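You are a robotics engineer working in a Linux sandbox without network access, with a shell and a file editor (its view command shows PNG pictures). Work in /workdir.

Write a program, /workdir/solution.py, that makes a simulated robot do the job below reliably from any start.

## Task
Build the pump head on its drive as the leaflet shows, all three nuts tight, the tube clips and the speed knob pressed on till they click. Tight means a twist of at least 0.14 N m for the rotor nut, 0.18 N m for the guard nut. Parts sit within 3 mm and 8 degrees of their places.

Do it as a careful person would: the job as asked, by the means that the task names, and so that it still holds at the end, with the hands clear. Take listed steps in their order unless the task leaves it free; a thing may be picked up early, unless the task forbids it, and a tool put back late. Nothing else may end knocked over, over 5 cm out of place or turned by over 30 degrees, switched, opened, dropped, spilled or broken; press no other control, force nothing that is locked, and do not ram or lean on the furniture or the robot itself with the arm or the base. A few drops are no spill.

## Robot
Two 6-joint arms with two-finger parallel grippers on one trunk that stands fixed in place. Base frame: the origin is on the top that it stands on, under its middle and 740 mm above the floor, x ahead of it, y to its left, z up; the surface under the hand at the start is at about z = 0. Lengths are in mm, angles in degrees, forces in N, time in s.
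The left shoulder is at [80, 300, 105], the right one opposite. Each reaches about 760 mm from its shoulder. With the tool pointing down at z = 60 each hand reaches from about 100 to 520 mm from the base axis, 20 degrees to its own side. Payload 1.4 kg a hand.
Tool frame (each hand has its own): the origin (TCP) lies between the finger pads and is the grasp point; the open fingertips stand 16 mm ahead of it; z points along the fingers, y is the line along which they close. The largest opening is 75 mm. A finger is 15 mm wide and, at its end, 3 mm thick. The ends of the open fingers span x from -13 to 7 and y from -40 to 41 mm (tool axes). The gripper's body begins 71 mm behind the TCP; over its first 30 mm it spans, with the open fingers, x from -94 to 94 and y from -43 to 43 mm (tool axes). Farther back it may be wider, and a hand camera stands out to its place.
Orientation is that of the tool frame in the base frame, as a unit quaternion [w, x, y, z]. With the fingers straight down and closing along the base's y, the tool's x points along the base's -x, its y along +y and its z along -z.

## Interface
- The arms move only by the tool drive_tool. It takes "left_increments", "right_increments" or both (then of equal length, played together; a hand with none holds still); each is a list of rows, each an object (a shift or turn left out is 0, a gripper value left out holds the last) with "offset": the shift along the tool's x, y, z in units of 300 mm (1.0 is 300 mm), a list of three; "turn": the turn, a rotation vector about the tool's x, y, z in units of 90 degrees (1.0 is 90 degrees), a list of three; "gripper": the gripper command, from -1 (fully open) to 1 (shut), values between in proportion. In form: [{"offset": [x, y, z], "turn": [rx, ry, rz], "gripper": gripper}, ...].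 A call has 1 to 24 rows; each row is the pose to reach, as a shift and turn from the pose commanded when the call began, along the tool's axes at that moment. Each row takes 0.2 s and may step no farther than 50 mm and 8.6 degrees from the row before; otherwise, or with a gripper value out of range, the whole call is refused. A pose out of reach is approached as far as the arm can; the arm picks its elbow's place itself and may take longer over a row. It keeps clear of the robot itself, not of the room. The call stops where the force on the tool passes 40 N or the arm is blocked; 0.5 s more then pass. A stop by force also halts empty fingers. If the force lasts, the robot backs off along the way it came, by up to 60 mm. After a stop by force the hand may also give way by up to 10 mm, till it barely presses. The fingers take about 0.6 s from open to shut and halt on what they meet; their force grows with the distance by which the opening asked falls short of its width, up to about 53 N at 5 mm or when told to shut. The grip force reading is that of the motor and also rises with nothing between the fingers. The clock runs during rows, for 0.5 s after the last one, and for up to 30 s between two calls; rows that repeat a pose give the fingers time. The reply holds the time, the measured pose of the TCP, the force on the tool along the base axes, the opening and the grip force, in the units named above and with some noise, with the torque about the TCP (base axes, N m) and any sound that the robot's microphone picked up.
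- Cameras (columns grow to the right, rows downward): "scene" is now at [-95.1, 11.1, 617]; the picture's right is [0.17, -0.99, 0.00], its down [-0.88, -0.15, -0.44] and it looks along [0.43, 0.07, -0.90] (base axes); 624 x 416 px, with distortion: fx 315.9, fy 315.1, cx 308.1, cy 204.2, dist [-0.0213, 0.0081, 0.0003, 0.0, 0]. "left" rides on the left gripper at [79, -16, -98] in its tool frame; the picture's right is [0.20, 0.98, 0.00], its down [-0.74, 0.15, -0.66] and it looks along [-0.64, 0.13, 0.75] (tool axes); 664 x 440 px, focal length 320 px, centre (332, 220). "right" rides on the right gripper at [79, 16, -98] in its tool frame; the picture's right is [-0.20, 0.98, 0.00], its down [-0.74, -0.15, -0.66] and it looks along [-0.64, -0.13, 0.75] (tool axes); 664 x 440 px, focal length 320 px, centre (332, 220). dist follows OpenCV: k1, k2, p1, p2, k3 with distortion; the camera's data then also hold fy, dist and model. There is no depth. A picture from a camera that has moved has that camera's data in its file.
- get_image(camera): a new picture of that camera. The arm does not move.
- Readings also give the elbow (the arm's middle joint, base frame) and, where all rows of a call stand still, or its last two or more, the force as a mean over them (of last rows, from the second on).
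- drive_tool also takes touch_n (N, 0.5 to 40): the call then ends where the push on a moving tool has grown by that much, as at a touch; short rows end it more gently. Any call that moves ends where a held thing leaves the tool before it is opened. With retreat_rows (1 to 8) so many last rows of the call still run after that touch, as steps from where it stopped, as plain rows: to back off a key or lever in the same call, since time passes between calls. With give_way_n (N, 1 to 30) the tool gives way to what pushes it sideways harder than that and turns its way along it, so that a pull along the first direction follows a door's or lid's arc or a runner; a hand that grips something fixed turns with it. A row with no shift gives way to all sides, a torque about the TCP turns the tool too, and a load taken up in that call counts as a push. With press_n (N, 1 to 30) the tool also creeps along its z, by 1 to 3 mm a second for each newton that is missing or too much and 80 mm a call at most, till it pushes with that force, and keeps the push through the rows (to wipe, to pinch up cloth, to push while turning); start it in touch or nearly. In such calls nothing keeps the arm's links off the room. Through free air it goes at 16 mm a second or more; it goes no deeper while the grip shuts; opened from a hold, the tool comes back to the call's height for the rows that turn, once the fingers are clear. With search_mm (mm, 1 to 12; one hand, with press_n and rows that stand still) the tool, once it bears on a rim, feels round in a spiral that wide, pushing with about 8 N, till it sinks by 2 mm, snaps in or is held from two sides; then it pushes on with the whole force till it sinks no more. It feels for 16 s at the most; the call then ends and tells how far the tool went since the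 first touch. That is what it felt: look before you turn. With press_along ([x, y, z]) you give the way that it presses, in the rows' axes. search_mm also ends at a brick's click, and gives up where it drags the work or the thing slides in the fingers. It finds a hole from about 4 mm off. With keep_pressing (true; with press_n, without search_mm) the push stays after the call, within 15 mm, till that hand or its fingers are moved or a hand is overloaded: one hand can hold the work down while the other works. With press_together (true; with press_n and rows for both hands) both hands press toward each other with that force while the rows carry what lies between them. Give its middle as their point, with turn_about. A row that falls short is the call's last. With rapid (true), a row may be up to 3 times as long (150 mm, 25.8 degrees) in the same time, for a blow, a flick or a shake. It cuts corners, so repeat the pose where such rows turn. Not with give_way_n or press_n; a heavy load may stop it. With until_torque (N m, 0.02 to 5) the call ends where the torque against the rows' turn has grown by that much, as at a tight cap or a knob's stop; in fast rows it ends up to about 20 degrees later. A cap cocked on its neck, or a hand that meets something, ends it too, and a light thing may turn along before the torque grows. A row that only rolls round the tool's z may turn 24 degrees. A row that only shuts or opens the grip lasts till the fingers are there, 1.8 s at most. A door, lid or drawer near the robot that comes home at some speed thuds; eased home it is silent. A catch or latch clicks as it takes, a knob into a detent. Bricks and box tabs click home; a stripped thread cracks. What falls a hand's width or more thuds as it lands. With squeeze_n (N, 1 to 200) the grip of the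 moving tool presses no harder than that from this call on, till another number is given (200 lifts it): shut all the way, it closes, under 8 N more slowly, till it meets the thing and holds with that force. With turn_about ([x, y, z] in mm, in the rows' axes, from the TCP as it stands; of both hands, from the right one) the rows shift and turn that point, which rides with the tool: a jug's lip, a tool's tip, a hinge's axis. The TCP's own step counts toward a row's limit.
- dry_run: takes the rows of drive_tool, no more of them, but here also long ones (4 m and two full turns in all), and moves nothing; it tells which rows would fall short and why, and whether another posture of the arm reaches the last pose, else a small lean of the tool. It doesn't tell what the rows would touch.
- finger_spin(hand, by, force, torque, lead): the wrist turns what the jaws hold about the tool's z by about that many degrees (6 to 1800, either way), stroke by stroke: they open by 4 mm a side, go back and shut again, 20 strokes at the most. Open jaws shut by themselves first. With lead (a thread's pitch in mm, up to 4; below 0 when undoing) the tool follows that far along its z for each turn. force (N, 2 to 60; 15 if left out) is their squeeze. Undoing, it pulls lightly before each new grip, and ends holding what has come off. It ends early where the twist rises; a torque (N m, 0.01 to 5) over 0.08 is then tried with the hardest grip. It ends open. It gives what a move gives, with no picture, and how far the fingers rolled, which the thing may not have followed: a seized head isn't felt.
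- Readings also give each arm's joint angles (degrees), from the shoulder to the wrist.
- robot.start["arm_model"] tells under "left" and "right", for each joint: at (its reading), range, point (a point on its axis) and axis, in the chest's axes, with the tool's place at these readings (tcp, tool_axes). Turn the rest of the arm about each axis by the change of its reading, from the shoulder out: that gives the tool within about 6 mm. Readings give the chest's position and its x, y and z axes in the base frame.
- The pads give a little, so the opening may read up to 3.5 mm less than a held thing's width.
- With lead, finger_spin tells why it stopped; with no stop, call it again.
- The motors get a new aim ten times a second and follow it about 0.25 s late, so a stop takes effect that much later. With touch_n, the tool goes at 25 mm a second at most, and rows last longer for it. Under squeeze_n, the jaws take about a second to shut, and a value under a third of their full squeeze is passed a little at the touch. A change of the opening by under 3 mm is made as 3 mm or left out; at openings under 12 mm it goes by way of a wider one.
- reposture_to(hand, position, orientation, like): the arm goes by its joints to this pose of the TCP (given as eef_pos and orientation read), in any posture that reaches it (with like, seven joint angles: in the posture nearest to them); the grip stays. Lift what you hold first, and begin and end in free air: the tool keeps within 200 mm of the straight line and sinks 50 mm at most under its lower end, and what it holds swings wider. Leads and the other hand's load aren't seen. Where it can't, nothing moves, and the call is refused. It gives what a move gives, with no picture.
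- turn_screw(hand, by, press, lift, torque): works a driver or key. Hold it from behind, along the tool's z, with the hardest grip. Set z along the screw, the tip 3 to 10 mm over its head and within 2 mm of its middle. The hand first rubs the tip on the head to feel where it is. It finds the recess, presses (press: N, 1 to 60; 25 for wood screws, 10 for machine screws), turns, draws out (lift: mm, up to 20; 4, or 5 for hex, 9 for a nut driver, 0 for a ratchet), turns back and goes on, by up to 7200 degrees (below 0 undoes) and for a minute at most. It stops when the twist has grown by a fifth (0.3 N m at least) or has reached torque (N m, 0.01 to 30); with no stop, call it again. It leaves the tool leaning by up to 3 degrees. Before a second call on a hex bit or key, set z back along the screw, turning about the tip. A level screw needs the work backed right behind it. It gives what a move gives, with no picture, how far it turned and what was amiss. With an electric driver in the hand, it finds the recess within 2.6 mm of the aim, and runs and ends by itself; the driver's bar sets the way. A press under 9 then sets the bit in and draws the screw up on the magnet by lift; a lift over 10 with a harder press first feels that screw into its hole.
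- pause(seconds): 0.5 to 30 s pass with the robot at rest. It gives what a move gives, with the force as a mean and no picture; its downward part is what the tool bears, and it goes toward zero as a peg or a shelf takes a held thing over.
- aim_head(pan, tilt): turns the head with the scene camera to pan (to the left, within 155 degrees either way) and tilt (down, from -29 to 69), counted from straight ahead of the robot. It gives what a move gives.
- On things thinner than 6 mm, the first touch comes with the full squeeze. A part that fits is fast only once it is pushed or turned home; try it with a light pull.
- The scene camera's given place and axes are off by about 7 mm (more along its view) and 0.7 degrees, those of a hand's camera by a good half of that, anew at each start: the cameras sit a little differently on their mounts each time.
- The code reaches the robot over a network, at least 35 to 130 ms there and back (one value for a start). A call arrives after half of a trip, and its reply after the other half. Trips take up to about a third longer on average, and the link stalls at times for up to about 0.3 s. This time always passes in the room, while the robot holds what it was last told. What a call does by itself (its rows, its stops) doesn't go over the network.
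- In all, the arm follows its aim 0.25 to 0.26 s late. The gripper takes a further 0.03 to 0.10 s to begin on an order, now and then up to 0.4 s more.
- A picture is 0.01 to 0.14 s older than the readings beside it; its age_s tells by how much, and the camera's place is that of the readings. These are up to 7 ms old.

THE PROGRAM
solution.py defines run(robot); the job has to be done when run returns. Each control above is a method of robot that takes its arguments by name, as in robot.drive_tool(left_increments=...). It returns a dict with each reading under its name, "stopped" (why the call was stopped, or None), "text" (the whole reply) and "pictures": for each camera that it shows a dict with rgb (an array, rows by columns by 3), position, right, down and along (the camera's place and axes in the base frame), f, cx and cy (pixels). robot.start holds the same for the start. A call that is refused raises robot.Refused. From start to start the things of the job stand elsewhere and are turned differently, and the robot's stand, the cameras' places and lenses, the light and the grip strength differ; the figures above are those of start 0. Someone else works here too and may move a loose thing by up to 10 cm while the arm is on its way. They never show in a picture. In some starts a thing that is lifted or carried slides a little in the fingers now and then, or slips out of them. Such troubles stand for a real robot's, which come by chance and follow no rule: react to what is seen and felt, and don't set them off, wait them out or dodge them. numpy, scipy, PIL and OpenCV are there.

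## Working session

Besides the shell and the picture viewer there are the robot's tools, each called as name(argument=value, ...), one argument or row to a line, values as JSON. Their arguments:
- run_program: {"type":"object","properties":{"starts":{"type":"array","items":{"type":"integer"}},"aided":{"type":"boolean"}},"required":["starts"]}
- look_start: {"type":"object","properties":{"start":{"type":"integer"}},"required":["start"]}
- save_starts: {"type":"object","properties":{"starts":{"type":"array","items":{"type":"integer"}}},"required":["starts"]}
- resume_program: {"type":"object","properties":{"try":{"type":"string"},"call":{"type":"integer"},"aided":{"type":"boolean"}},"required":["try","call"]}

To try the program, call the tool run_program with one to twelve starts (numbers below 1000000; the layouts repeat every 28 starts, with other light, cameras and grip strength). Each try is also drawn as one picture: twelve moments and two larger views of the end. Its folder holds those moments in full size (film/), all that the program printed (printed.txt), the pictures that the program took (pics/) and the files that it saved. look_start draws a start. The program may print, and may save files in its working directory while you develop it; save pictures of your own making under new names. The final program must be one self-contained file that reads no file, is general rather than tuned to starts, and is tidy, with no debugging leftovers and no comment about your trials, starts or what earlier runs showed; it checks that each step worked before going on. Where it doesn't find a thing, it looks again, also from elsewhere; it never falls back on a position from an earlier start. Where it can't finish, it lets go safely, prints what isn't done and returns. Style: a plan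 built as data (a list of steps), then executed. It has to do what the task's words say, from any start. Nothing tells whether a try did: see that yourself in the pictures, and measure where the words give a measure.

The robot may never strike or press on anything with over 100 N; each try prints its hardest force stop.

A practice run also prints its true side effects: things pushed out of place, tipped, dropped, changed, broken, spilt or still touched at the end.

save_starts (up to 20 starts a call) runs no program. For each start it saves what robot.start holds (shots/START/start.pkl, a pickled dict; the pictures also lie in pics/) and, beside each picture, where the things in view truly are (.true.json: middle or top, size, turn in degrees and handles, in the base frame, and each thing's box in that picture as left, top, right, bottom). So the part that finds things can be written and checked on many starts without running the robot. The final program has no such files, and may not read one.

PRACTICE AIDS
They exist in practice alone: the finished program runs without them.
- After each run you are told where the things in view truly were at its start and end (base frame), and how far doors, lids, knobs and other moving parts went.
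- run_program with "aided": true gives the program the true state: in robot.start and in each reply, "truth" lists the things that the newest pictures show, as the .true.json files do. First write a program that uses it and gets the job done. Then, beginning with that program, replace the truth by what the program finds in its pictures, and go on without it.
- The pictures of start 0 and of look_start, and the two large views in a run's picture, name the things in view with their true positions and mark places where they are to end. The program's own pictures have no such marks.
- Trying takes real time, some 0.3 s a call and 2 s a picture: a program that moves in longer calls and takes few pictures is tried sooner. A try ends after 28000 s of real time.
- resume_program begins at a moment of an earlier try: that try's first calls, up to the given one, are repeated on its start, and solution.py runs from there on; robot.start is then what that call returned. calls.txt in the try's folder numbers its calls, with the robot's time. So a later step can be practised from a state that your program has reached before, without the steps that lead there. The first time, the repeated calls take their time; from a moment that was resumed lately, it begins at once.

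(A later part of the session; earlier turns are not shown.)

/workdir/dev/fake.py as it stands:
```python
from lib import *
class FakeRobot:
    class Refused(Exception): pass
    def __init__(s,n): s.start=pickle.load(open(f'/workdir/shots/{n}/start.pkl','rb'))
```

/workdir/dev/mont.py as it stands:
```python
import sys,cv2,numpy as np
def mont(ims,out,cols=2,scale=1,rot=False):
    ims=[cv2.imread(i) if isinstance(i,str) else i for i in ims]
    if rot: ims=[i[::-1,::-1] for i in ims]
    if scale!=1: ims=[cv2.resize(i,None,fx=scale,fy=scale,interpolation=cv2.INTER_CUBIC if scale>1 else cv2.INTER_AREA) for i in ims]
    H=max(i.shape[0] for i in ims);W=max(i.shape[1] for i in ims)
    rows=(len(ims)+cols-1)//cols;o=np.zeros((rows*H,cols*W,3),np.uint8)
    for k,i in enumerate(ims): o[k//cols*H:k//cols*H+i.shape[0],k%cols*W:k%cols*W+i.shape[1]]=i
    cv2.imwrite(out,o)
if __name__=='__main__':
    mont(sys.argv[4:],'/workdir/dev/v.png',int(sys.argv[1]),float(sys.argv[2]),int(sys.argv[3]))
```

```bash
cd /workdir && cat src/d_vision.py src/da_survey.py src/g_space.py
```

```text
# ---------------------------------------------------------------- matching shapes to pictures

Outline = namedtuple("Outline", "points pixels normals weights motion share")
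Match = namedtuple("Match", "pose quality information pull share")
BINS = 8
EDGE_NOISE = 0.9


def sample_image(image, pixels):
    pixels = np.asarray(pixels, np.float32)
    return cv2.remap(image, pixels, None, cv2.INTER_LINEAR, borderMode=cv2.BORDER_REPLICATE)


class Picture:
    """One picture. Poses and solids given to it are in its camera's frame."""

    def __init__(self, data):
        self.rgb = np.asarray(data["rgb"], np.float32)
        self.size = np.array(self.rgb.shape[1::-1])
        self.focal = np.array([data["f"], data.get("fy", data["f"])])
        self.middle = np.array([data["cx"], data["cy"]])
        self.distortion = np.array(data.get("dist", [0, 0]), float)[:2]
        axes = Rotation.from_matrix(np.array([data["right"], data["down"], data["along"]]).T).as_matrix()
        self.given_pose = frame(axes, data["position"])
        smooth = cv2.GaussianBlur(self.rgb, (0, 0), 0.6)
        self.slopes = [cv2.Scharr(smooth, -1, *order, scale=1 / (32 * np.sqrt(3))) for order in ((1, 0), (0, 1))]
        self.grain = max(1.5, 2.2 * np.percentile(norm(np.concatenate(self.slopes, axis=2), axis=2), 35))
        self._maps = {}

    def project(self, points):
        flat = points[..., :2] / np.maximum(points[..., 2:], 1)
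        square = np.minimum(np.sum(flat ** 2, axis=-1, keepdims=True), 3)
        return flat * (1 + square * (self.distortion[0] + square * self.distortion[1])) * self.focal + self.middle

    def rays(self, pixels):
        seen = flat = (np.asarray(pixels) - self.middle) / self.focal
        for _ in range(4):
            square = np.sum(flat ** 2, axis=-1, keepdims=True)
            flat = seen / (1 + square * (self.distortion[0] + square * self.distortion[1]))
        return np.concatenate([flat, np.ones_like(flat[..., :1])], axis=-1)

    def shows(self, points, border=3):
        pixels = self.project(points)
        return (points[..., 2] > 20) & np.all((pixels > border) & (pixels < self.size - 1 - border), axis=-1)

    def outline(self, shape, pose, blockers, limit=900):
        """The visible edge samples of a shape, and how they move in the picture as the shape is twisted."""
        eye = inv(pose)[:3, 3]
        points, tangents, weights = shape.edges(eye)
        slant = norm(np.cross(tangents, unit(points - eye)), axis=1)
        chosen = np.flatnonzero((weights > 0) & (slant > 0.2))
        chosen = chosen[::len(chosen) // (2 * limit) + 1]
        chosen = chosen[~hidden(eye, points[chosen], shape.solids, -0.25)]
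        whole = weights[chosen].sum()
        seen = apply(pose, points[chosen])
        chosen = chosen[self.shows(seen) & ~hidden(np.zeros(3), seen, blockers, 0.6)]
        points, tangents, weights = points[chosen], tangents[chosen], weights[chosen]
        pixels = self.project(apply(pose, points))
        steps = [np.eye(3)[i] + 0 * points for i in range(3)] + [np.radians(np.cross(axis, points)) for axis in np.eye(3)]
        motion = (self.project(apply(pose, points + 0.01 * np.array(steps + [tangents]))) - pixels) / 0.01
        normals = unit(motion[6])[:, ::-1] * (1, -1)
        length = np.minimum(norm(motion[6], axis=1) * shape.spacing / 2, 1)
        return Outline(points, pixels, normals, weights * length, motion[:6], weights.sum() / max(whole, 1e-9))

    def nearest_edges(self, pixels, normals, reach):
        """For each sample the distance along its normal to the likeliest edge, and how clear that edge is."""
        steps = np.arange(-reach - 0.5, reach + 0.6, 0.5)
        tangents = normals[:, ::-1] * (1, -1)
        line = pixels[:, None] + normals[:, None] * steps[:, None]
        dx, dy = (sum(sample_image(slope, line + tangents[:, None] * k) for k in (-1, 0, 1)) / 3 for slope in self.slopes)
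        across = norm(dx * normals[:, None, :1] + dy * normals[:, None, 1:], axis=2)
        along = norm(dx * tangents[:, None, :1] + dy * tangents[:, None, 1:], axis=2)[:, 1:-1]
        before, peak, after = across[:, :-2], across[:, 1:-1], across[:, 2:]
        crest = (peak >= before) & (peak > after)
        offsets = steps[1:-1] + crest * 0.25 * (before - after) / np.minimum(before - 2 * peak + after, -1e-6)
        clear = crest * peak ** 2 / (peak ** 2 + 5 * along ** 2 + self.grain ** 2)
        best = np.argmax(clear * peak ** 0.4 * np.exp(-1.2 * (offsets / reach) ** 2), axis=1)
        rows = np.arange(len(best))
        return offsets[rows, best], clear[rows, best]

    def edge_maps(self, blur):
        """How clearly edges of each direction run near each pixel; about zero on plain and on busy ground."""
        if blur not in self._maps:
            if blur:
                self._maps[blur] = np.array([cv2.GaussianBlur(layer, (0, 0), blur) for layer in self.edge_maps(0)])
            else:
                dx, dy = self.slopes
                xx, xy, yy = (np.sum(a * b, axis=2) for a, b in ((dx, dx), (dx, dy), (dy, dy)))
                total = xx + yy + np.float32((1.5 * self.grain) ** 2)
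                turns = np.arange(BINS, dtype=np.float32) * np.float32(np.pi / BINS)
                layers = np.array([((xx * c * c + 2 * xy * c * s + yy * s * s) / total) ** 3
                                   for c, s in zip(np.cos(turns), np.sin(turns))])
                self._maps[0] = layers - layers.mean(axis=0)
        return self._maps[blur]

    def support(self, outline, twists, blur):
        """How well the outline lies on edges after each of the twists."""
        some = slice(None, None, len(outline.weights) // 110 + 1)
        motion = outline.motion[:, some].astype(np.float32)
        pixels = outline.pixels[some].astype(np.float32) + np.tensordot(twists.astype(np.float32), motion, 1)
        pixels = np.clip(pixels + 0.5, 0, (self.size - 1).astype(np.float32)).astype(np.int32)
        bins = np.round(heading(outline.normals[some]) * BINS / 180).astype(np.int32) % BINS
        index = (bins * self.size[1] + pixels[..., 1]) * self.size[0] + pixels[..., 0]
        return self.edge_maps(blur).ravel()[index] @ outline.weights[some] / outline.weights[some].sum()

    def search(self, outline, cov, keep=3):
        """The best few twists, well apart from each other, out of those that the covariance allows."""
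        rng = np.random.default_rng(0)
        root = np.linalg.cholesky(cov + 1e-9 * np.eye(6))
        across = np.einsum("knc,nc->nk", outline.motion, outline.normals) @ root
        spreads, axes = np.linalg.eigh(across.T @ across / len(across))
        spreads, root = np.sqrt(np.maximum(spreads, 1e-9)), root @ axes
        blurs = [1.0, 2.0, 4.0]
        while len(blurs) > 1 and np.prod(np.maximum(3.5 * spreads / blurs[-2], 1)) < 4000:
            blurs.pop()
        count = int(np.clip(np.prod(np.maximum(3.5 * spreads / blurs[-1], 1)), 60, 12000))
        draws = rng.normal(size=(count, 6)) * np.where(spreads > blurs[-1] / 2, 1.2, 0)
        for blur in blurs[::-1] + [1.0]:
            scores = self.support(outline, draws @ root.T, blur) * np.exp(-0.015 * np.sum(draws ** 2, axis=1))
            best = []
            while len(best) < (keep if blur == 1 else 4 * keep) and scores.max() > -1:
                best.append((scores.max(), draws[scores.argmax()]))
                scores[norm((draws - best[-1][1]) * spreads, axis=1) < 2 * blur] = -2
            jitter = rng.normal(size=(60, 1, 6)) * np.minimum(0.5 * blur / spreads, 0.5)
            jitter[0] = 0
            draws = (np.array([draw for _, draw in best]) + jitter).reshape(-1, 6)
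        return [(score, root @ draw) for score, draw in best]

    def refine(self, shape, expected, cov, blockers, twist=np.zeros(6), reaches=(4, 3, 2, 2)):
        """Draws the shape's edges onto the picture's. The pull is the information times the twist still to go."""
        stiffness = inv(cov + 1e-8 * np.eye(6))
        for reach in reaches:
            pose = expected @ from_twist(twist)
            outline = self.outline(shape, pose, blockers)
            if len(outline.weights) < 15:
                return Match(pose, 0.0, np.zeros((6, 6)), np.zeros(6), outline.share)
            offsets, clear = self.nearest_edges(outline.pixels, outline.normals, reach)
            slope = np.einsum("knc,nc->nk", outline.motion, outline.normals)
            step = np.zeros(6)
            for _ in range(4):
                misses = offsets - slope @ step
                trust = outline.weights * clear ** 2 / (1 + (misses / (0.3 * reach)) ** 2) ** 2 / EDGE_NOISE ** 2
                information, pull = slope.T @ (slope * trust[:, None]), slope.T @ (trust * offsets)
                step = np.linalg.solve(information + stiffness, pull - stiffness @ twist)
            twist = twist + step
        quality = np.sum(outline.weights * clear * np.exp(-0.5 * (misses / 0.8) ** 2)) / outline.weights.sum()
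        return Match(expected @ from_twist(twist), quality, information, pull - information @ step, outline.share)

    def hole_agreement(self, shape, pose):
        """1 if the end of a shape that faces the camera shows a hole just as it should, -1 if not, 0 if no end shows."""
        for z, facing, has_hole in shape.ends:
            if facing * pose[:3, 2] @ unit(-apply(pose, (0, 0, z))) > 0.3:
                middle, ring = (sample_image(self.rgb, self.project(apply(pose, circle_points(0, 0, z, radius, np.arange(0, 360, 30))))[None])
                                for radius in (1.2, 6))
                return 1 if (middle.mean() < 0.8 * np.median(ring.mean(axis=-1))) == has_hole else -1
        return 0

    def merit(self, shape, match):
        return match.quality + 0.08 * self.hole_agreement(shape, match.pose)

    def match(self, shape, guesses, blockers, keep=3):
        """Matches for the best of the guesses, each a pose with its covariance, the best first."""
        leads = []
        for pose, cov in guesses:
            outline = self.outline(shape, pose, blockers, 150)
            if len(outline.weights) >= 15:
                leads += [(score, pose, cov, twist) for score, twist in self.search(outline, cov, max(keep // len(guesses), 2))]
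        leads.sort(key=lambda lead: -lead[0])
        matches = [(self.refine(shape, pose, cov, blockers, twist), pose, cov) for _, pose, cov, twist in leads[:keep]]
        return sorted(matches, key=lambda found: -self.merit(shape, found[0]))


# ---------------------------------------------------------------- searching the bench in a picture

# Colours as logarithms, less the bench top's: brightness, red over blue, green over both; then the brightness's spread.
COLOURS = {"bench": (0, 0, 0, 0.17), "cream": (0.3, 0.14, 0.03, 0.15), "paper": (0.3, 0.1, 0.01, 0.3),
           "slate": (0.05, -0.11, 0, 0.15), "steel": (-0.15, -0.04, 0, 0.3), "metal": (-0.17, 0.01, 0, 0.7),
           "black": (-0.85, -0.08, 0, 0.27), "white": (0.52, 0.05, 0, 0.19), "teal": (-0.75, -0.62, 0.24, 0.35),
           "orange": (-0.1, 0.58, 0.04, 0.38), "brass": (-0.15, 0.86, 0.28, 0.4), "blue": (-0.35, -1.1, -0.05, 0.45),
           "red": (-0.75, 1.25, -0.6, 0.5)}
VIVID = ("brass", "blue", "red")
TINTS = np.array([[1 / 3, 1, -0.5], [1 / 3, 0, 1], [1 / 3, -1, -0.5]], np.float32)
CELL = 3.0
GRID = np.stack(np.meshgrid(np.arange(0, 660, CELL), np.arange(-600, 600, CELL), [0], indexing="ij"), axis=-1)[:, :, 0]


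def likeness(tints, colour):
    *mean, spread = COLOURS[colour]
    hue = 0.045 + 0.32 * np.hypot(*mean[1:]) + 0.04 * abs(mean[0]) + 0.15 * max(spread - 0.3, 0)
    misses = np.clip(tints, *np.float32([(-1, -9, -9), (0.6, 9, 9)])) - np.float32(mean)
    return np.exp(-0.5 * np.sum(np.square(misses / np.float32([spread, hue, 0.7 * hue])), axis=-1))


def disc_mean(layer, outer, inner=-1.0):
    steps = np.arange(-int(outer / CELL), int(outer / CELL) + 1) * CELL
    radii = np.hypot(steps[:, None], steps)
    kernel = np.float32((radii <= outer) & (radii > inner))
    return cv2.filter2D(np.float32(layer), -1, kernel / kernel.sum())


def peaks(scores, apart, count):
    """The cells of the best scores that lie well apart."""
    scores, cells = scores.copy(), []
    for _ in range(count):
        cells.append(np.unravel_index(scores.argmax(), scores.shape))
        scores[norm(GRID - GRID[cells[-1]], axis=-1) < apart] = -1
    return cells


class TopView:
    """A picture laid over a grid of the bench, less what is covered by things that are known."""

    def __init__(self, picture, eye, robot_hulls, balls, hulls):
        self.picture, self.eye = picture, eye
        self.free = np.ones(picture.rgb.shape[:2], np.uint8)
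        self._pixels = {}
        for centre, radius in zip(apply(inv(eye), balls[:, :3]), balls[:, 3]):
            if centre[2] > radius + 20:
                cv2.circle(self.free, picture.project(centre).astype(int).tolist(),
                           int(picture.focal[0] * radius * norm(centre) / centre[2] ** 2), 0, -1)
        self.uncovered = self.free
        self.cover(robot_hulls)
        self.uncovered = self.free
        self.cover(hulls)
        self.tints = np.log(picture.rgb + 3) @ TINTS
        near = self.in_sight(0) & (norm(GRID - (260, 0, 0), axis=-1) < 380)
        self.tints -= np.median(self.layer(0)[near], axis=0) if near.any() else 0

    def cover(self, hulls, floor=0.0):
        """Leaves out what these solids hide of all that is higher than the floor, in place of the ones given before."""
        self.free = self.uncovered.copy()
        for corners in hulls:
            corners = apply(inv(self.eye), np.maximum(corners, (-np.inf, -np.inf, floor)) if corners[:, 2].max() > floor else corners)
            ahead, behind = corners[corners[:, 2] > 10], corners[corners[:, 2] <= 10]
            cuts = [a + (b - a) * (a[2] - 10) / (a[2] - b[2]) for a in ahead for b in behind]
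            if len(ahead):
                pixels = np.clip(self.picture.project(np.array([*ahead, *cuts])), -2e4, 2e4)
                outline = cv2.convexHull(pixels.round().astype(np.int32))
                cv2.polylines(cv2.fillConvexPoly(self.free, outline, 0), [outline], True, 0, 4)

    def pixels(self, height):
        if height not in self._pixels:
            points = apply(inv(self.eye), GRID + height * UP)
            self._pixels[height] = np.float32(self.picture.project(points)), self.picture.shows(points)
        return self._pixels[height]

    def in_sight(self, height):
        pixels, shown = self.pixels(height)
        return shown & (sample_image(self.free, pixels) > 0)

    def layer(self, height):
        return sample_image(self.tints, self.pixels(height)[0])

    def colour_share(self, kind, pose):
        """How much of a thing's upper faces has its colour."""
        points = apply(inv(self.eye) @ pose, top_points(kind.shape, 30))
        return likeness(sample_image(self.tints, self.picture.project(points)[None]), kind.colour).mean()

    def shows_colour(self, kind, pose):
        """Whether a small thing's colour fills its outline, at a pose in the camera's frame."""
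        corners = kind.shape.corners
        shares = np.random.default_rng(0).dirichlet(np.full(len(corners), 3 / len(corners)), 150)
        pixels = self.picture.project(apply(pose, shares @ corners))[None]
        tints = sample_image(self.tints, pixels)[sample_image(self.uncovered, pixels) > 0]
        hues = np.array([COLOURS[colour][1:3] for colour in (*VIVID, "bench")])
        votes = np.bincount(norm(tints[:, None, 1:] - hues, axis=2).argmin(axis=1), minlength=4) * (1, 1, 1, 0.4)
        if votes.argmax() < len(VIVID):
            return kind.colour == VIVID[votes.argmax()]
        dark, light = np.percentile(tints[:, 0], (30, 85))
        return {"black": dark < -0.2, "white": light > -0.2}.get(kind.colour, False)

    def spots(self, colour, count, height, ground, region):
        """Scores and centres of the spots at a height that have a small thing's colour and size, on a ground's colour."""
        seen, tints, usual = region & self.in_sight(height), self.layer(height), np.float32(COLOURS[ground][:3])
        plain = np.float32(seen * likeness((tints - usual) / 1.6, "bench"))
        tints = tints - (cv2.GaussianBlur((tints - usual) * plain[..., None], (0, 0), 8)
                         / (cv2.GaussianBlur(plain, (0, 0), 8)[..., None] + 1e-3))
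        alike, bare, around = seen * likeness(tints, colour), seen * likeness(tints, ground), disc_mean(seen, 27, 19) + 0.05
        scores = (disc_mean(alike, 9) * np.clip(1 - 1.5 * disc_mean(alike * (1 - bare), 27, 19) / around, 0, 1)
                  * np.minimum(2 * disc_mean(bare, 27, 19) / around, 1))
        return [(scores[cell], GRID[cell] + height * UP) for cell in peaks(scores, 20, count)]

    def blots(self, kind, count):
        """The centres of busy patches that have a thing's colour and size."""
        slope = np.sum(np.square(np.concatenate(self.picture.slopes, axis=2)), axis=2)
        busy = sample_image(slope / (slope + np.float32(2 * self.picture.grain) ** 2), self.pixels(12)[0]) ** 2
        busy *= self.in_sight(12) * np.sqrt(likeness(self.layer(12), kind.colour))
        alone = disc_mean(busy, 30) - disc_mean(busy, 70, 45) / (disc_mean(self.in_sight(12), 70, 45) + 0.05)
        return [GRID[cell] for cell in peaks(cv2.GaussianBlur(alone, (0, 0), 3), 30, count)]

    def edges(self, height, tangent):
        """How clearly edges with a tangent run through each cell."""
        pixels = self.pixels(height)[0]
        step = self.picture.project(apply(inv(self.eye), GRID[2::4, 2::4] + height * UP + unit(np.array(tangent)))) - pixels[2::4, 2::4]
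        bins = np.round(heading(step) * BINS / 180 + BINS / 2).astype(int).repeat(4, axis=0).repeat(4, axis=1) % BINS
        sight = self.in_sight(height)
        columns, rows = np.moveaxis(np.where(sight[..., None], pixels + 0.5, 0).astype(int), -1, 0)
        return self.picture.edge_maps(1.5)[bins, rows, columns] * sight

    def sweep(self, kind, foot, count):
        """The poses at which a large thing's upper edges and colour are found."""
        shape, high = kind.shape, np.array([0, 0, 1e4])
        points, tangents, weights = shape.edges(high)
        chosen = np.flatnonzero((weights > 0.45) & (np.abs(tangents[:, 2]) < 0.9) & ~hidden(high, points, shape.solids, -0.25))
        chosen = chosen[::len(chosen) // 45 + 1]
        points, tangents, faces = points[chosen], tangents[chosen], top_points(shape, 20)
        heights = [(np.round((some[:, 2] + foot) / step) * step).tolist() for some, step in ((points, 4), (faces, 20))]
        edges = lru_cache(maxsize=120)(self.edges)
        alike = {height: self.in_sight(height) * likeness(self.layer(height), kind.colour) for height in set(heights[1])}
        best, yaws = np.zeros(GRID.shape[:2], np.float32), np.zeros(GRID.shape[:2])
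        for yaw in np.arange(0, kind.rests[0].period, 500 / shape.radius):
            turned = np.round(2 * apply(rot_z(yaw), tangents)) + 0.0
            on_edges = gather([edges(height, tuple(tangent)) for height, tangent in zip(heights[0], turned)], apply(rot_z(yaw), points))
            scores = on_edges * (0.3 + gather([alike[height] for height in heights[1]], apply(rot_z(yaw), faces)))
            yaws[scores > best] = yaw
            best = np.maximum(best, scores)
        return [shift(*GRID[cell][:2], foot) @ rot_z(yaws[cell]) for cell in peaks(best, 20, count)]


def gather(layers, offsets):
    """For each cell the mean of the layers, each read at its offset from that cell."""
    total = np.zeros(GRID.shape[:2], np.float32)
    for layer, (i, j) in zip(layers, np.round(offsets[:, :2] / CELL).astype(int)):
        total[max(-i, 0):-i if i > 0 else None, max(-j, 0):-j if j > 0 else None] += layer[
            max(i, 0):i if i < 0 else None, max(j, 0):j if j < 0 else None]
    return total / len(layers)


def top_points(shape, count):
    """Points spread over the faces of a shape that show from above."""
    low, high = shape.corners.min(axis=0), shape.corners.max(axis=0)
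    points = np.random.default_rng(0).uniform(low, high, (12 * count, 3)) * (1, 1, 0) + (high[2] + 1) * UP
    normals, depths = shape.solids[..., 2:3], -(shape.solids[..., :3] @ points.T + shape.solids[..., 3:] + 0.0)
    with np.errstate(divide="ignore", invalid="ignore"):
        drops = -depths / np.where(np.abs(normals) < 1e-6, 1e-9, normals)
    enter = np.where(normals > -1e-6, drops, -np.inf).max(axis=1)
    leave = np.where(normals <= -1e-6, drops, np.inf).min(axis=1)
    drop = np.where(enter < leave, enter, np.inf).min(axis=0)
    return (points - drop[:, None].clip(0, 1e4) * UP)[drop < 1e3][:count]


# ---------------------------------------------------------------- keeping clear

FAR = 40.0
TRAVEL_MARGIN = 12.0


def robot_shape():
    shape = Shape().column(0, 0, 57, 0, 14).column(0, 0, 48, 0, 35).column(0, 0, 36, 0, 150)
    for hand in SIDE:
        shape.column(*arm_base(hand)[:2], 58, 0, 140).block(*arm_base(hand)[:2], 76, 204, 0, 3)
    return shape


ROBOT = robot_shape()
HEAD = Shape().column(0, 0, 50, 150, 560).block(-50, 0, 170, 170, 530, 700)


def ball_gaps(first, second):
    """The least gap between two sets of balls, for each of the first's leading indices."""
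    distances = norm(first[..., :, None, :3] - second[..., None, :, :3], axis=-1)
    return (distances - first[..., :, None, 3] - second[..., None, :, 3]).min(axis=(-1, -2))


def body_balls(thing):
    """Small balls on a held thing's corners, in the tool's frame."""
    corners = thing.shape.corners
    corners = corners[np.unique((corners / 5).round(), axis=0, return_index=True)[1]]
    return np.c_[apply(thing.within_parent().pose, corners), np.full(len(corners), 1.5)]


class Space:
    """The bench with the solids on it and the other arm, as one arm has to keep clear of them."""

    def __init__(self, arm, bodies, other_balls):
        self.arm, self.other_balls = arm, other_balls
        self.bodies = []
        for shape, pose in bodies + [(ROBOT, np.eye(4)), (HEAD, np.eye(4))]:
            hulls = [apply(pose, hull) for hull in shape.hulls]
            low, high = np.array([hull.min(axis=0) for hull in hulls]), np.array([hull.max(axis=0) for hull in hulls])
            self.bodies.append((moved_solids(shape.solids, pose).astype(np.float32), low, high))

    def clearance(self, balls, far=FAR):
        """The least gap between any of the balls and the bench or a solid, for each leading index."""
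        flat = balls.reshape(-1, 4).astype(np.float32)
        gaps = np.minimum(flat[:, 2] - flat[:, 3], far)
        tops, bottoms = (flat[:, :3] + flat[:, 3:] + far).T.copy(), (flat[:, :3] - flat[:, 3:] - far).T.copy()
        for solids, low, high in self.bodies:
            near = np.flatnonzero(np.all((tops > low.min(axis=0)[:, None]) & (bottoms < high.max(axis=0)[:, None]), axis=0))
            for planes, solid_low, solid_high in zip(solids, low, high) if len(near) else ():
                some = near[np.all((tops[:, near] > solid_low[:, None]) & (bottoms[:, near] < solid_high[:, None]), axis=0)]
                beyond = np.maximum(flat[some, :3] @ planes[:, :3].T + planes[:, 3], -5).max(axis=1, initial=-5)
                boxed = norm(np.maximum(np.maximum(solid_low - flat[some, :3], flat[some, :3] - solid_high), 0), axis=1)
                gaps[some] = np.minimum(gaps[some], np.where(beyond > 0, np.maximum(beyond, boxed), beyond) - flat[some, 3])
        return gaps.reshape(balls.shape[:-1]).min(axis=-1)

    def room(self, joints, opening, load=None, far=FAR):
        """The clearance of the arm at each set of joint angles; below zero where it can't be."""
        room = np.full(joints.shape[:-1], -50.0)
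        fit = joint_room(joints) > 1.5
        for barred in self.arm.barred:
            fit &= np.abs(joints - barred).max(axis=-1) > 6
        if fit.any():
            hand, upper, forearm, wrist = self.arm.balls(joints[fit], opening, load)
            fingers, palm, camera, _ = np.split(hand, np.cumsum([2 * len(FINGER_BALLS), len(PALM_BALLS), 1]), axis=1)
            coarse = np.concatenate([fingers[:, ::3], palm, wrist], axis=1)
            limits = [self.clearance(np.concatenate([hand, wrist, forearm, upper[:, 3:]], axis=1), far),
                      ball_gaps(coarse, upper) - 18, ball_gaps(camera, upper) - 5,
                      ball_gaps(np.concatenate([coarse, camera, forearm], axis=1), self.other_balls) - 25]
            room[fit] = np.min(limits, axis=0)
        return room

    def route(self, goal, opening, load=None):
        """Joint angles to pass through from the present aim to the goal."""
        start, rng = self.arm.aim, np.random.default_rng(1)
        ends = np.array([start, goal])
        end_poses = self.arm.frames(ends)[6]
        end_room = self.room(ends, opening, load)
        if end_room[1] < -3:
            raise Setback("there is no room for the arm where it is to go")

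        def free(path):
            away = norm(self.arm.frames(path)[6][:, None, :3, 3] - end_poses[:, :3, 3], axis=-1)
            wanted = np.minimum((end_room - 1.5 + 0.25 * away).min(axis=1), TRAVEL_MARGIN)
            return self.room(path, opening, load, TRAVEL_MARGIN + 1) >= wanted

        lifted = [self.arm.solve(raised(end_poses, height)) for height in (30, 70, 120)]
        drawn_in = [ends + (0, -back, bend, -10, 0, 0) for back, bend in ((12, 0), (25, 10), (40, 25), (25, -15))]
        nodes = np.concatenate(lifted + drawn_in)
        for count in (0, 40, 200):
            middles = start + (goal - start) * rng.random((count, 1)) + (0, -15, 0, -15, 0, 0)
            nodes = np.concatenate([nodes, middles + rng.normal(size=(count, 6)) * (20, 15, 20, 20, 15, 30)])
            nodes = nodes[joint_room(nodes) > 2]
            nodes = nodes[free(nodes)] if len(nodes) else nodes
            way = self._shortest(np.concatenate([ends, nodes]), free)
            if way is not None:
                return way
        raise Setback("no free way was found for the arm")

    @staticmethod
    def _shortest(nodes, free):
        """The shortest free way from the first node to the second, checking only the edges that it would use."""
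        sweeps = norm((nodes[:, None] - nodes) * (7, 7, 6, 4, 3, 2.5), axis=-1)
        costs, checked = sweeps + 60, set()
        while len(checked) < 120:
            lengths, before = dijkstra(costs, indices=0, return_predecessors=True)
            if not np.isfinite(lengths[1]):
                return None
            way = [1]
            while way[0]:
                way.insert(0, before[way[0]])
            for edge in zip(way, way[1:]):
                if edge not in checked:
                    checked.add(edge)
                    if not free(np.linspace(*nodes[list(edge)], int(sweeps[edge] / 12) + 2)).all():
                        costs[edge] = np.inf
                        break
            else:
                return nodes[way[1:]]
        return None
```

```bash
cd /workdir && R=runs/016_start168; python dev/mont.py 3 0.45 0 $R/o062.jpg $R/o063.jpg $R/o069.jpg $R/o083.jpg $R/o087.jpg $R/o098.jpg; cat dev/lib.py dev/t_c.py dev/world.py
```

```text
import glob,sys,pickle,json,time,os
sys.path.insert(0,'/workdir/dev')
for _f in sorted(glob.glob('/workdir/src/*.py')): exec(compile(open(_f).read(),_f,'exec'))
from mont import mont
np.set_printoptions(precision=2,suppress=True,linewidth=170)
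NONE=np.zeros((0,FACES,4))
def draw(p,items,size=420,pad=14,flip=True):
    """items: (shape,pose,blockers)"""
    U=[p.outline(*it).pixels for it in items]; uv=np.concatenate(U)
    if not len(uv): uv=np.array([[0,0],p.size])
    lo=np.maximum(uv.min(0)-pad,0).astype(int);hi=np.minimum(uv.max(0)+pad,p.size).astype(int); s=size/(hi-lo).max()
    im=cv2.resize((255*(p.rgb[lo[1]:hi[1],lo[0]:hi[0],::-1]/255)**.8).astype('u1'),None,fx=s,fy=s,interpolation=cv2.INTER_CUBIC)
    for u,c in zip(U,itertools.cycle([(0,255,0),(255,0,255),(0,255,255),(255,255,0)])):
        for q in (u-lo+.5)*s-.5: cv2.circle(im,tuple((q*16).astype(int)),12,c,-1,cv2.LINE_AA,4)
    return np.ascontiguousarray(im[::-1,::-1] if flip else im)
def label(im,t): cv2.putText(im,t,(3,16),0,.5,(0,0,255),2); return im
class _R:
    class Refused(Exception): pass
    def __init__(s,n=1): s.start=pickle.load(open(f'/workdir/shots/{n}/start.pkl','rb'))
def _hooks():
    s=open('/workdir/dev/hooks.py').read(); exec(s[s.index('def snapshot'):s.index('_tm=')],globals())
_hooks()
def load(run,k):
    """bench, arm, picture, truth as they were when picture k of a run was taken"""
    cam,rgb,G,f,m,dist,snap,truth=pickle.load(open(glob.glob(f'/workdir/runs/{run}*/k{k:03d}.pkl')[0],'rb'))
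    p=Picture(dict(rgb=rgb,f=f[0],fy=f[1],cx=m[0],cy=m[1],dist=dist,right=G[:3,0],down=G[:3,1],along=G[:3,2],position=G[:3,3]))
    b=Bench(_R(),PARTS); restore(b,snap); arm=None
    if cam!='scene': arm=[a for a in b.arms if a.hand==cam][0]; arm.joints=joint_angles(cam,G@inv(arm.given_mount))
    return b,arm,p,truth
from lib import *
# t_c.py run thing k... : crops round a thing's estimate with the overlay
run,name=sys.argv[1],sys.argv[2].replace('_',' '); ims=[]
for k in map(int,sys.argv[3:]):
    b,arm,p,T=load(run,k); t=b.named(name); E=arm.camera().pose if arm else p.given_pose
    im=cv2.imread(glob.glob(f'/workdir/runs/{run}*/o{k:03d}.jpg')[0]); c=apply(inv(E),t.centre); uv=p.project(c)*2
    if arm: uv=p.size*2-uv
    r=int(max(t.shape.radius*2.6,50)*640/c[2]); im=cv2.getRectSubPix(im,(2*r,2*r),tuple(map(float,uv)))
    ims.append(label(cv2.resize(im,(440,440),interpolation=cv2.INTER_CUBIC),str(k)))
ims+=[0*ims[0]]*(-len(ims)%4); cv2.imwrite('v.png',np.vstack([np.hstack(ims[i:i+4]) for i in range(0,len(ims),4)]))
from fake import *
N={'pump drive':'drive','pump rotor':'rotor','rotor plate':'plate','roller':'roller','rotor nut':'brass nut','guard nut':'black nut','tube track':'track','rotor guard':'guard','speed knob':'knob','blue tube clip':'blue clip','red tube clip':'red clip'}
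W=pickle.load(open('/workdir/dev/world.pkl','rb'))
def world(n,flip=0):
    b=Bench(FakeRobot(n),PARTS); w=W[n]
    for a in b.arms: a.joints=parked(a); a.command=tool_pose(a.hand,a.joints)
    for k,v in w['fix'].items():
        if k!='drive': b.named(k).put(v if (n,k)!=(15,'leaflet') else shift(505,150,0)@rot_z(-6),np.ones(6))
    for t in w['T']:
        if t['name'] not in N: continue
        th=next(x for x in b.things if x.kind is KINDS[N[t['name']]] and not x.known)
        tilt=t['tilt']; turn=np.eye(4)
        if tilt>10:
            if 'clip' in th.name: turn=rot_z(180*flip)@(rot_x(180) if tilt>150 else rot_x(90) if t['foot_top_z'][1]-t['foot_top_z'][0]<18.5 else rot_y(90))
            else: turn=rot_z(180*flip)@rot_y(tilt)
        st=resting(th.shape,turn); z=t['centre'][2]-apply(st,th.shape.centre)[2]
        if th.name=='drive' or abs(z)<3: z=0
        th.put(shift(*t['centre'][:2],z)@rot_z(t['yaw'])@st,np.ones(6)); th.seen_close=True
        if th.name=='guard': b.stand=th.pose
    return b
def seat_of(b,s): return Seat(b.named(s.parent),s.pose,s.entry)
def mount(b,s): b.named(s.part).put(s.pose,np.ones(6),b.named(s.parent))
```

View /workdir/dev/v.png

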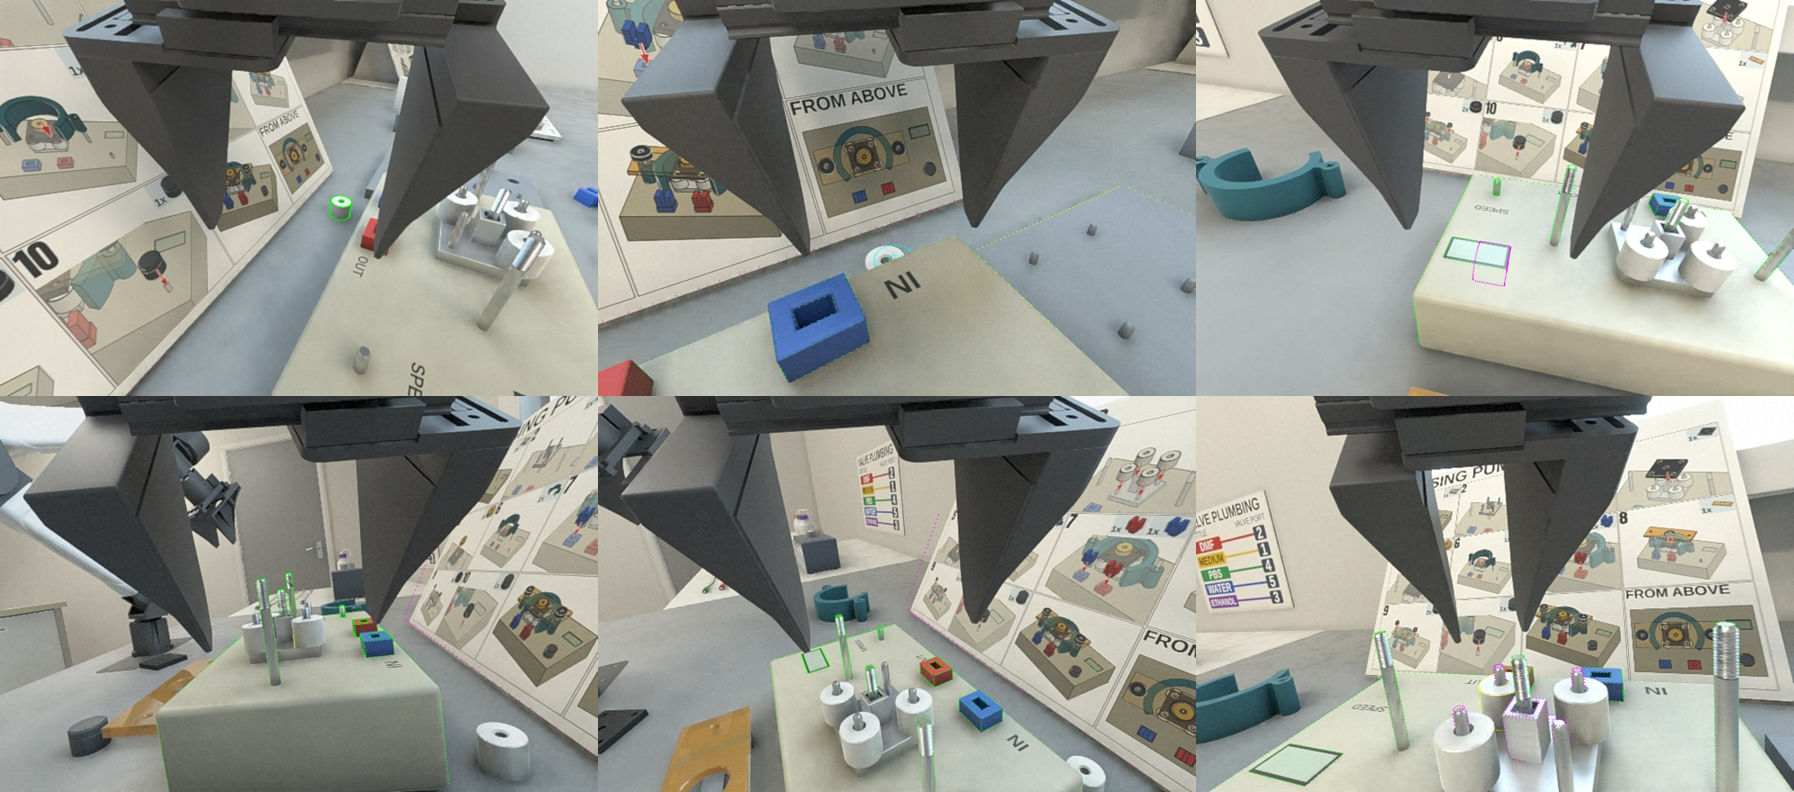

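```bash
cd /workdir && f=runs/016_start171/notes.txt; n=$(grep -n "CHECKPOINT 2 " $f | cut -d: -f1); tail -n +$n $f | cut -c1-170 | head -50; R=runs/016_start171; ls $R/o*.jpg | tail -3
```

```text
[755 t1062 p158] CHECKPOINT 2 755 cpu 70
[760 t1068 p159]    see r leaflet True 0.92 0.21 [-0.2  1.4 -0.7  0.1  0.1  0.1]
[760 t1068 p159]    see r board True 0.8 0.36 [-0.1  0.7 -0.5  0.1 -0.  -0.1]
[760 t1068 p159]    identify guard nut 2 False [('guard nut 2', 0.56, 1.0, 0), ('knob', 0.62, 1.0, 0)] None [500.7 -45.4   9. ] tilt 0.0
[763 t1071 p160]    see r drive True 0.93 0.18 [-0.3  0.7  0.5 -0.   0.1 -0.1]
[763 t1071 p160]    see r leaflet True 0.79 0.35 [ 1.2 -0.1  0.5 -0.  -0.  -0.1]
[763 t1071 p160]    see r board True 0.78 0.28 [-1.   0.2 -0.2  0.1  0.  -0.1]
[763 t1071 p160]    identify guard nut 2 False [('guard nut 2', 0.61, 0.59, 0), ('knob', 0.61, 0.91, 1)] None [500.7 -45.4   9. ] tilt 0.0
[766 t1076 p161]    see h drive True 0.63 0.56 [-0.3 -0.1  1.1 -0.   0.  -0. ]
[766 t1076 p161]    see h leaflet True 0.66 1.0 [-0.9  0.6 -0.1  0.   0.1  0. ]
[766 t1076 p161]    see h board True 0.75 1.0 [-0.8  0.6  0.5 -0.1 -0.   0. ]
[766 t1076 p161]    see h rack True 0.64 1.0 [ 0.1  0.7  0.6 -0.   0.   0. ]
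[766 t1076 p161]    search guard nut 2:286,-124
[769 t1080 p162]    see r board True 0.82 0.86 [ 1.5  0.3  0.3 -0.  -0.1  0.1]
[769 t1080 p162]    identify guard nut 2 False [('guard nut 2', 0.38, 0.77, 0), ('knob', 0.23, 0.84, 1)] None [ 286.1 -123.6   26.3] tilt 0.0
[772 t1083 p163]    see r drive True 0.75 0.19 [-0.7 -0.7  0.7  0.   0.1  0.1]
[772 t1083 p163]    see r board True 0.9 0.88 [-0.6 -0.2 -0.2 -0.2  0.1  0. ]
[772 t1083 p163]    identify guard nut 2 False [('guard nut 2', 0.43, 0.86, 0), ('knob', 0.25, 0.89, 1)] None [ 286.1 -123.6   26.3] tilt 0.0
[775 t1087 p164]    see h drive True 0.63 0.56 [-0.3  0.   0.9 -0.   0.  -0. ]
[775 t1087 p164]    see h leaflet True 0.67 1.0 [-0.6  0.6 -0.3  0.   0.1  0. ]
[775 t1087 p164]    see h board True 0.77 1.0 [-0.8  0.6  0.7 -0.1 -0.  -0. ]
[775 t1087 p164]    see h rack True 0.65 1.0 [ 0.2  0.6  0.6 -0.   0.   0. ]
[775 t1087 p164]    search guard nut 2:310,-175
[778 t1090 p165]    see r board True 0.82 0.59 [ 0.9 -0.   0.1 -0.1 -0.1  0.1]
[778 t1090 p165]    identify guard nut 2 True [('guard nut 2', 0.59, 1.0, 0), ('knob', 0.23, 1.0, 1)] True [ 296.8 -170.3   26.7] tilt 75.0
[778 t1090 p165] cost 40.0
[778 t1090 p165] leg right (26.6, (0, 0, 10), 65, 0) 0 7 0 [382.91  74.15 100.  ]
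[785 t1098 p166]    see r guard nut 2 False
[785 t1098 p166] SETBACK the guard nut 2 has moved
[789 t1100 p167]    see r board True 0.89 0.55 [ 0.3 -0.  -0.2 -0.   0.   0.1]
[789 t1100 p167]    see r rack True 0.7 0.58 [-0.5 -3.9  0.9 -0.2  0.  -0. ]
[789 t1100 p167]    identify guard nut 2 True [('guard nut 2', 0.6, 1.0, 0), ('knob', 0.18, 0.93, 1)] True [ 293.  -178.    24.9] tilt 59.0
[789 t1100 p167] cost 37.0
[789 t1100 p167] leg right (26.6, (0, 0, 10), 50, 0) 0 7 0 [382.99  74.31 100.  ]
[795 t1105 p168]    see r guard nut 2 True 0.5 1.0 [-1.9  0.1  0.9  0.2  2.1 -0. ]
[796 t1107 p168] closed in [-1.41 -1.13  0.43  0.29  0.08  0.34] [0.4, 0.8, 0.2]
[799 t1113 p168] SETBACK the fingers have not closed on the guard nut 2
[803 t1115 p169]    see r board True 0.9 0.53 [ 0.6 -0.3 -0.3 -0.   0.   0.1]
[803 t1115 p169]    see r rack True 0.75 0.56 [-0.5  1.3  0.2 -0.   0.  -0.2]
[803 t1115 p169]    identify guard nut 2 False [('guard nut 2', 0.46, 1.0, 0), ('knob', 0.21, 0.92, 1)] None [ 292.9 -178.1   25.4] tilt 60.0
[806 t1119 p170]    see r board True 0.8 0.78 [ 0.7  0.  -0.1 -0.1  0.   0.2]
[806 t1119 p170]    identify guard nut 2 False [('guard nut 2', 0.4, 0.83, 0), ('knob', 0.27, 0.81, 0)] None [ 292.9 -178.1   25.4] tilt 60.0
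[809 t1125 p171]    see h drive True 0.63 0.56 [-0.2  0.1  0.7 -0.   0.  -0. ]
[809 t1125 p171]    see h leaflet True 0.66 1.0 [-0.6  0.6 -0.4  0.   0.1  0. ]
[809 t1125 p171]    see h board True 0.76 1.0 [-0.8  0.5  0.7 -0.1 -0.   0. ]
[809 t1125 p171]    see h rack True 0.65 1.0 [ 0.6  1.9  0.5 -0.  -0.   0. ]
[809 t1125 p171]    search guard nut 2:311,-193
[812 t1128 p172]    see r board True 0.77 0.43 [ 1.   0.2 -0.  -0.  -0.1  0.1]
[812 t1128 p172]    identify guard nut 2 True [('guard nut 2', 0.55, 1.0, 0), ('knob', 0.23, 1.0, 1)] True [ 298.  -182.    26.2] tilt 74.0
[812 t1128 p172] cost 40.0
runs/016_start171/o192.jpg
runs/016_start171/o193.jpg
runs/016_start171/o194.jpg
```

```bash
cd /workdir && f=runs/016_start176/notes.txt; n=$(grep -n "CHECKPOINT 1 " $f | cut -d: -f1); tail -n +$n $f | grep -v "see . \(drive\|leaflet\|board\|rack\) True" | cut -c1-150 | head -60
```

```text
[1123 t1683 p226] CHECKPOINT 1 1123 cpu 103
[1126 t1686 p227]    identify knob False [('guard nut 2', 0.58, 1.0, 0), ('knob', 0.21, 0.63, 1)] None [ 290.6 -129.5   12.6] tilt 0.0
[1131 t1696 p228]    identify knob False [('guard nut 2', 0.57, 1.0, 0), ('knob', 0.28, 0.81, 0)] None [ 290.6 -129.5   12.6] tilt 0.0
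[1134 t1702 p229]    search knob:MISSING
[1137 t1708 p230]    search knob:478,24
[1142 t1718 p231]    identify knob None [('guard nut 2', 0.67, 0.43, -1), ('knob', 0.71, 0.2, 1)] None [478.3  23.5   9. ] tilt 0.0
[1145 t1720 p232]    identify knob False [('guard nut 2', 0.92, 0.5, 0), ('knob', 0.72, 0.21, 1)] None [478.3  23.5   9. ] tilt 0.0
[1148 t1722 p233]    identify knob None [('guard nut 2', 0.74, 0.23, -1), ('knob', 0.7, 0.25, 1)] None [478.3  23.5   9. ] tilt 0.0
[1151 t1727 p234]    search knob:MISSING
[1154 t1733 p235]    search knob:MISSING
[1157 t1736 p236]    search knob:MISSING
[1162 t1746 p237]    search knob:307,-104
[1165 t1750 p238]    identify knob False [('guard nut 2', 0.62, 0.85, 0), ('knob', 0.35, 0.82, 0)] None [ 307.1 -104.2   10.3] tilt 0.0
[1171 t1762 p239]    identify knob False [('guard nut 2', 0.41, 0.91, 0), ('knob', 0.36, 0.87, 0)] None [ 307.1 -104.2   10.3] tilt 0.0
[1174 t1766 p240]    search knob:MISSING
[1177 t1771 p241]    search knob:MISSING
[1180 t1774 p242]    search knob:457,-93
[1185 t1782 p243]    identify knob False [('guard nut 2', 0.49, 0.42, 0), ('knob', 0.31, 0.57, 1)] None [456.9 -93.4  24.2] tilt 0.0
[1188 t1786 p244]    identify knob False [('guard nut 2', 0.4, 0.75, 0), ('knob', 0.4, 0.77, 0)] None [456.9 -93.4  24.2] tilt 0.0
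[1191 t1790 p245]    search knob:MISSING
[1194 t1794 p246]    search knob:MISSING
[1197 t1796 p247]    search knob:MISSING
[1200 t1800 p248]    search knob:460,-327
[1205 t1810 p249]    identify knob False [('guard nut 2', 0.2, 0.67, 0), ('knob', 0.17, 0.85, 0)] None [ 460.  -327.3   12.4] tilt 0.0
[1209 t1817 p250]    identify knob False [('guard nut 2', 0.37, 0.3, 0), ('knob', 0.45, 0.47, 0)] None [ 460.  -327.3   12.4] tilt 0.0
[1212 t1822 p251]    search knob:MISSING
[1215 t1827 p252]    search knob:MISSING
[1218 t1830 p253]    search knob:MISSING
[1221 t1834 p254]    search knob:MISSING
[1224 t1838 p255]    search knob:328,-8
[1227 t1840 p256]    identify knob False [('guard nut 2', 0.53, 1.0, 0), ('knob', 0.47, 0.54, 0)] None [327.8  -7.6   9. ] tilt 0.0
[1230 t1843 p257]    identify knob None [('guard nut 2', 0.83, 0.38, 0), ('knob', 0.83, 0.36, 0)] None [327.8  -7.6   9. ] tilt 0.0
[1233 t1847 p258]    identify knob False [('guard nut 2', 0.49, 1.0, 0), ('knob', 0.42, 1.0, 0)] None [327.8  -7.6   9. ] tilt 0.0
[1233 t1847 p258] SETBACK the knob was not found
[1237 t1854 p259]    search knob:MISSING
[1240 t1859 p260]    search knob:MISSING
[1243 t1862 p261]    search knob:MISSING
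[1248 t1870 p262]    search knob:MISSING
[1251 t1874 p263]    search knob:MISSING
[1256 t1882 p264]    search knob:MISSING
[1261 t1889 p265]    search knob:MISSING
[1264 t1894 p266]    search knob:MISSING
[1267 t1898 p267]    search knob:MISSING
[1270 t1900 p268]    search knob:MISSING
[1275 t1908 p269]    search knob:MISSING
[1280 t1916 p270]    search knob:MISSING
[1283 t1920 p271]    search knob:MISSING
[1283 t1920 p271] SETBACK the knob is nowhere to be seen
[1287 t1925 p272]    search knob:MISSING
[1292 t1932 p273]    search knob:MISSING
[1295 t1934 p274]    search knob:MISSING
[1302 t1948 p275]    search knob:MISSING
[1305 t1954 p276]    search knob:MISSING
[1311 t1964 p277]    search knob:MISSING
[1314 t1969 p278]    search knob:480,33
[1319 t1978 p279]    identify knob False [('guard nut 2', 0.95, 0.51, 0), ('knob', 0.76, 0.26, 1)] None [480.   33.3  10.3] tilt 0.0
[1322 t1980 p280]    identify knob False [('guard nut 2', 0.96, 0.51, 0), ('knob', 0.56, 0.39, 1)] None [480.   33.3  10.3] tilt 0.0
[1325 t1984 p281]    search knob:MISSING
[1328 t1989 p282]    search knob:MISSING
[1331 t1993 p283]    search knob:MISSING
```

```bash
cd /workdir && A=runs/016_start171; B=runs/016_start176; python dev/mont.py 3 0.45 0 $A/o161.jpg $A/o165.jpg $A/o167.jpg $B/o227.jpg $B/o230.jpg $B/o232.jpg
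```

```text
(no output)
```

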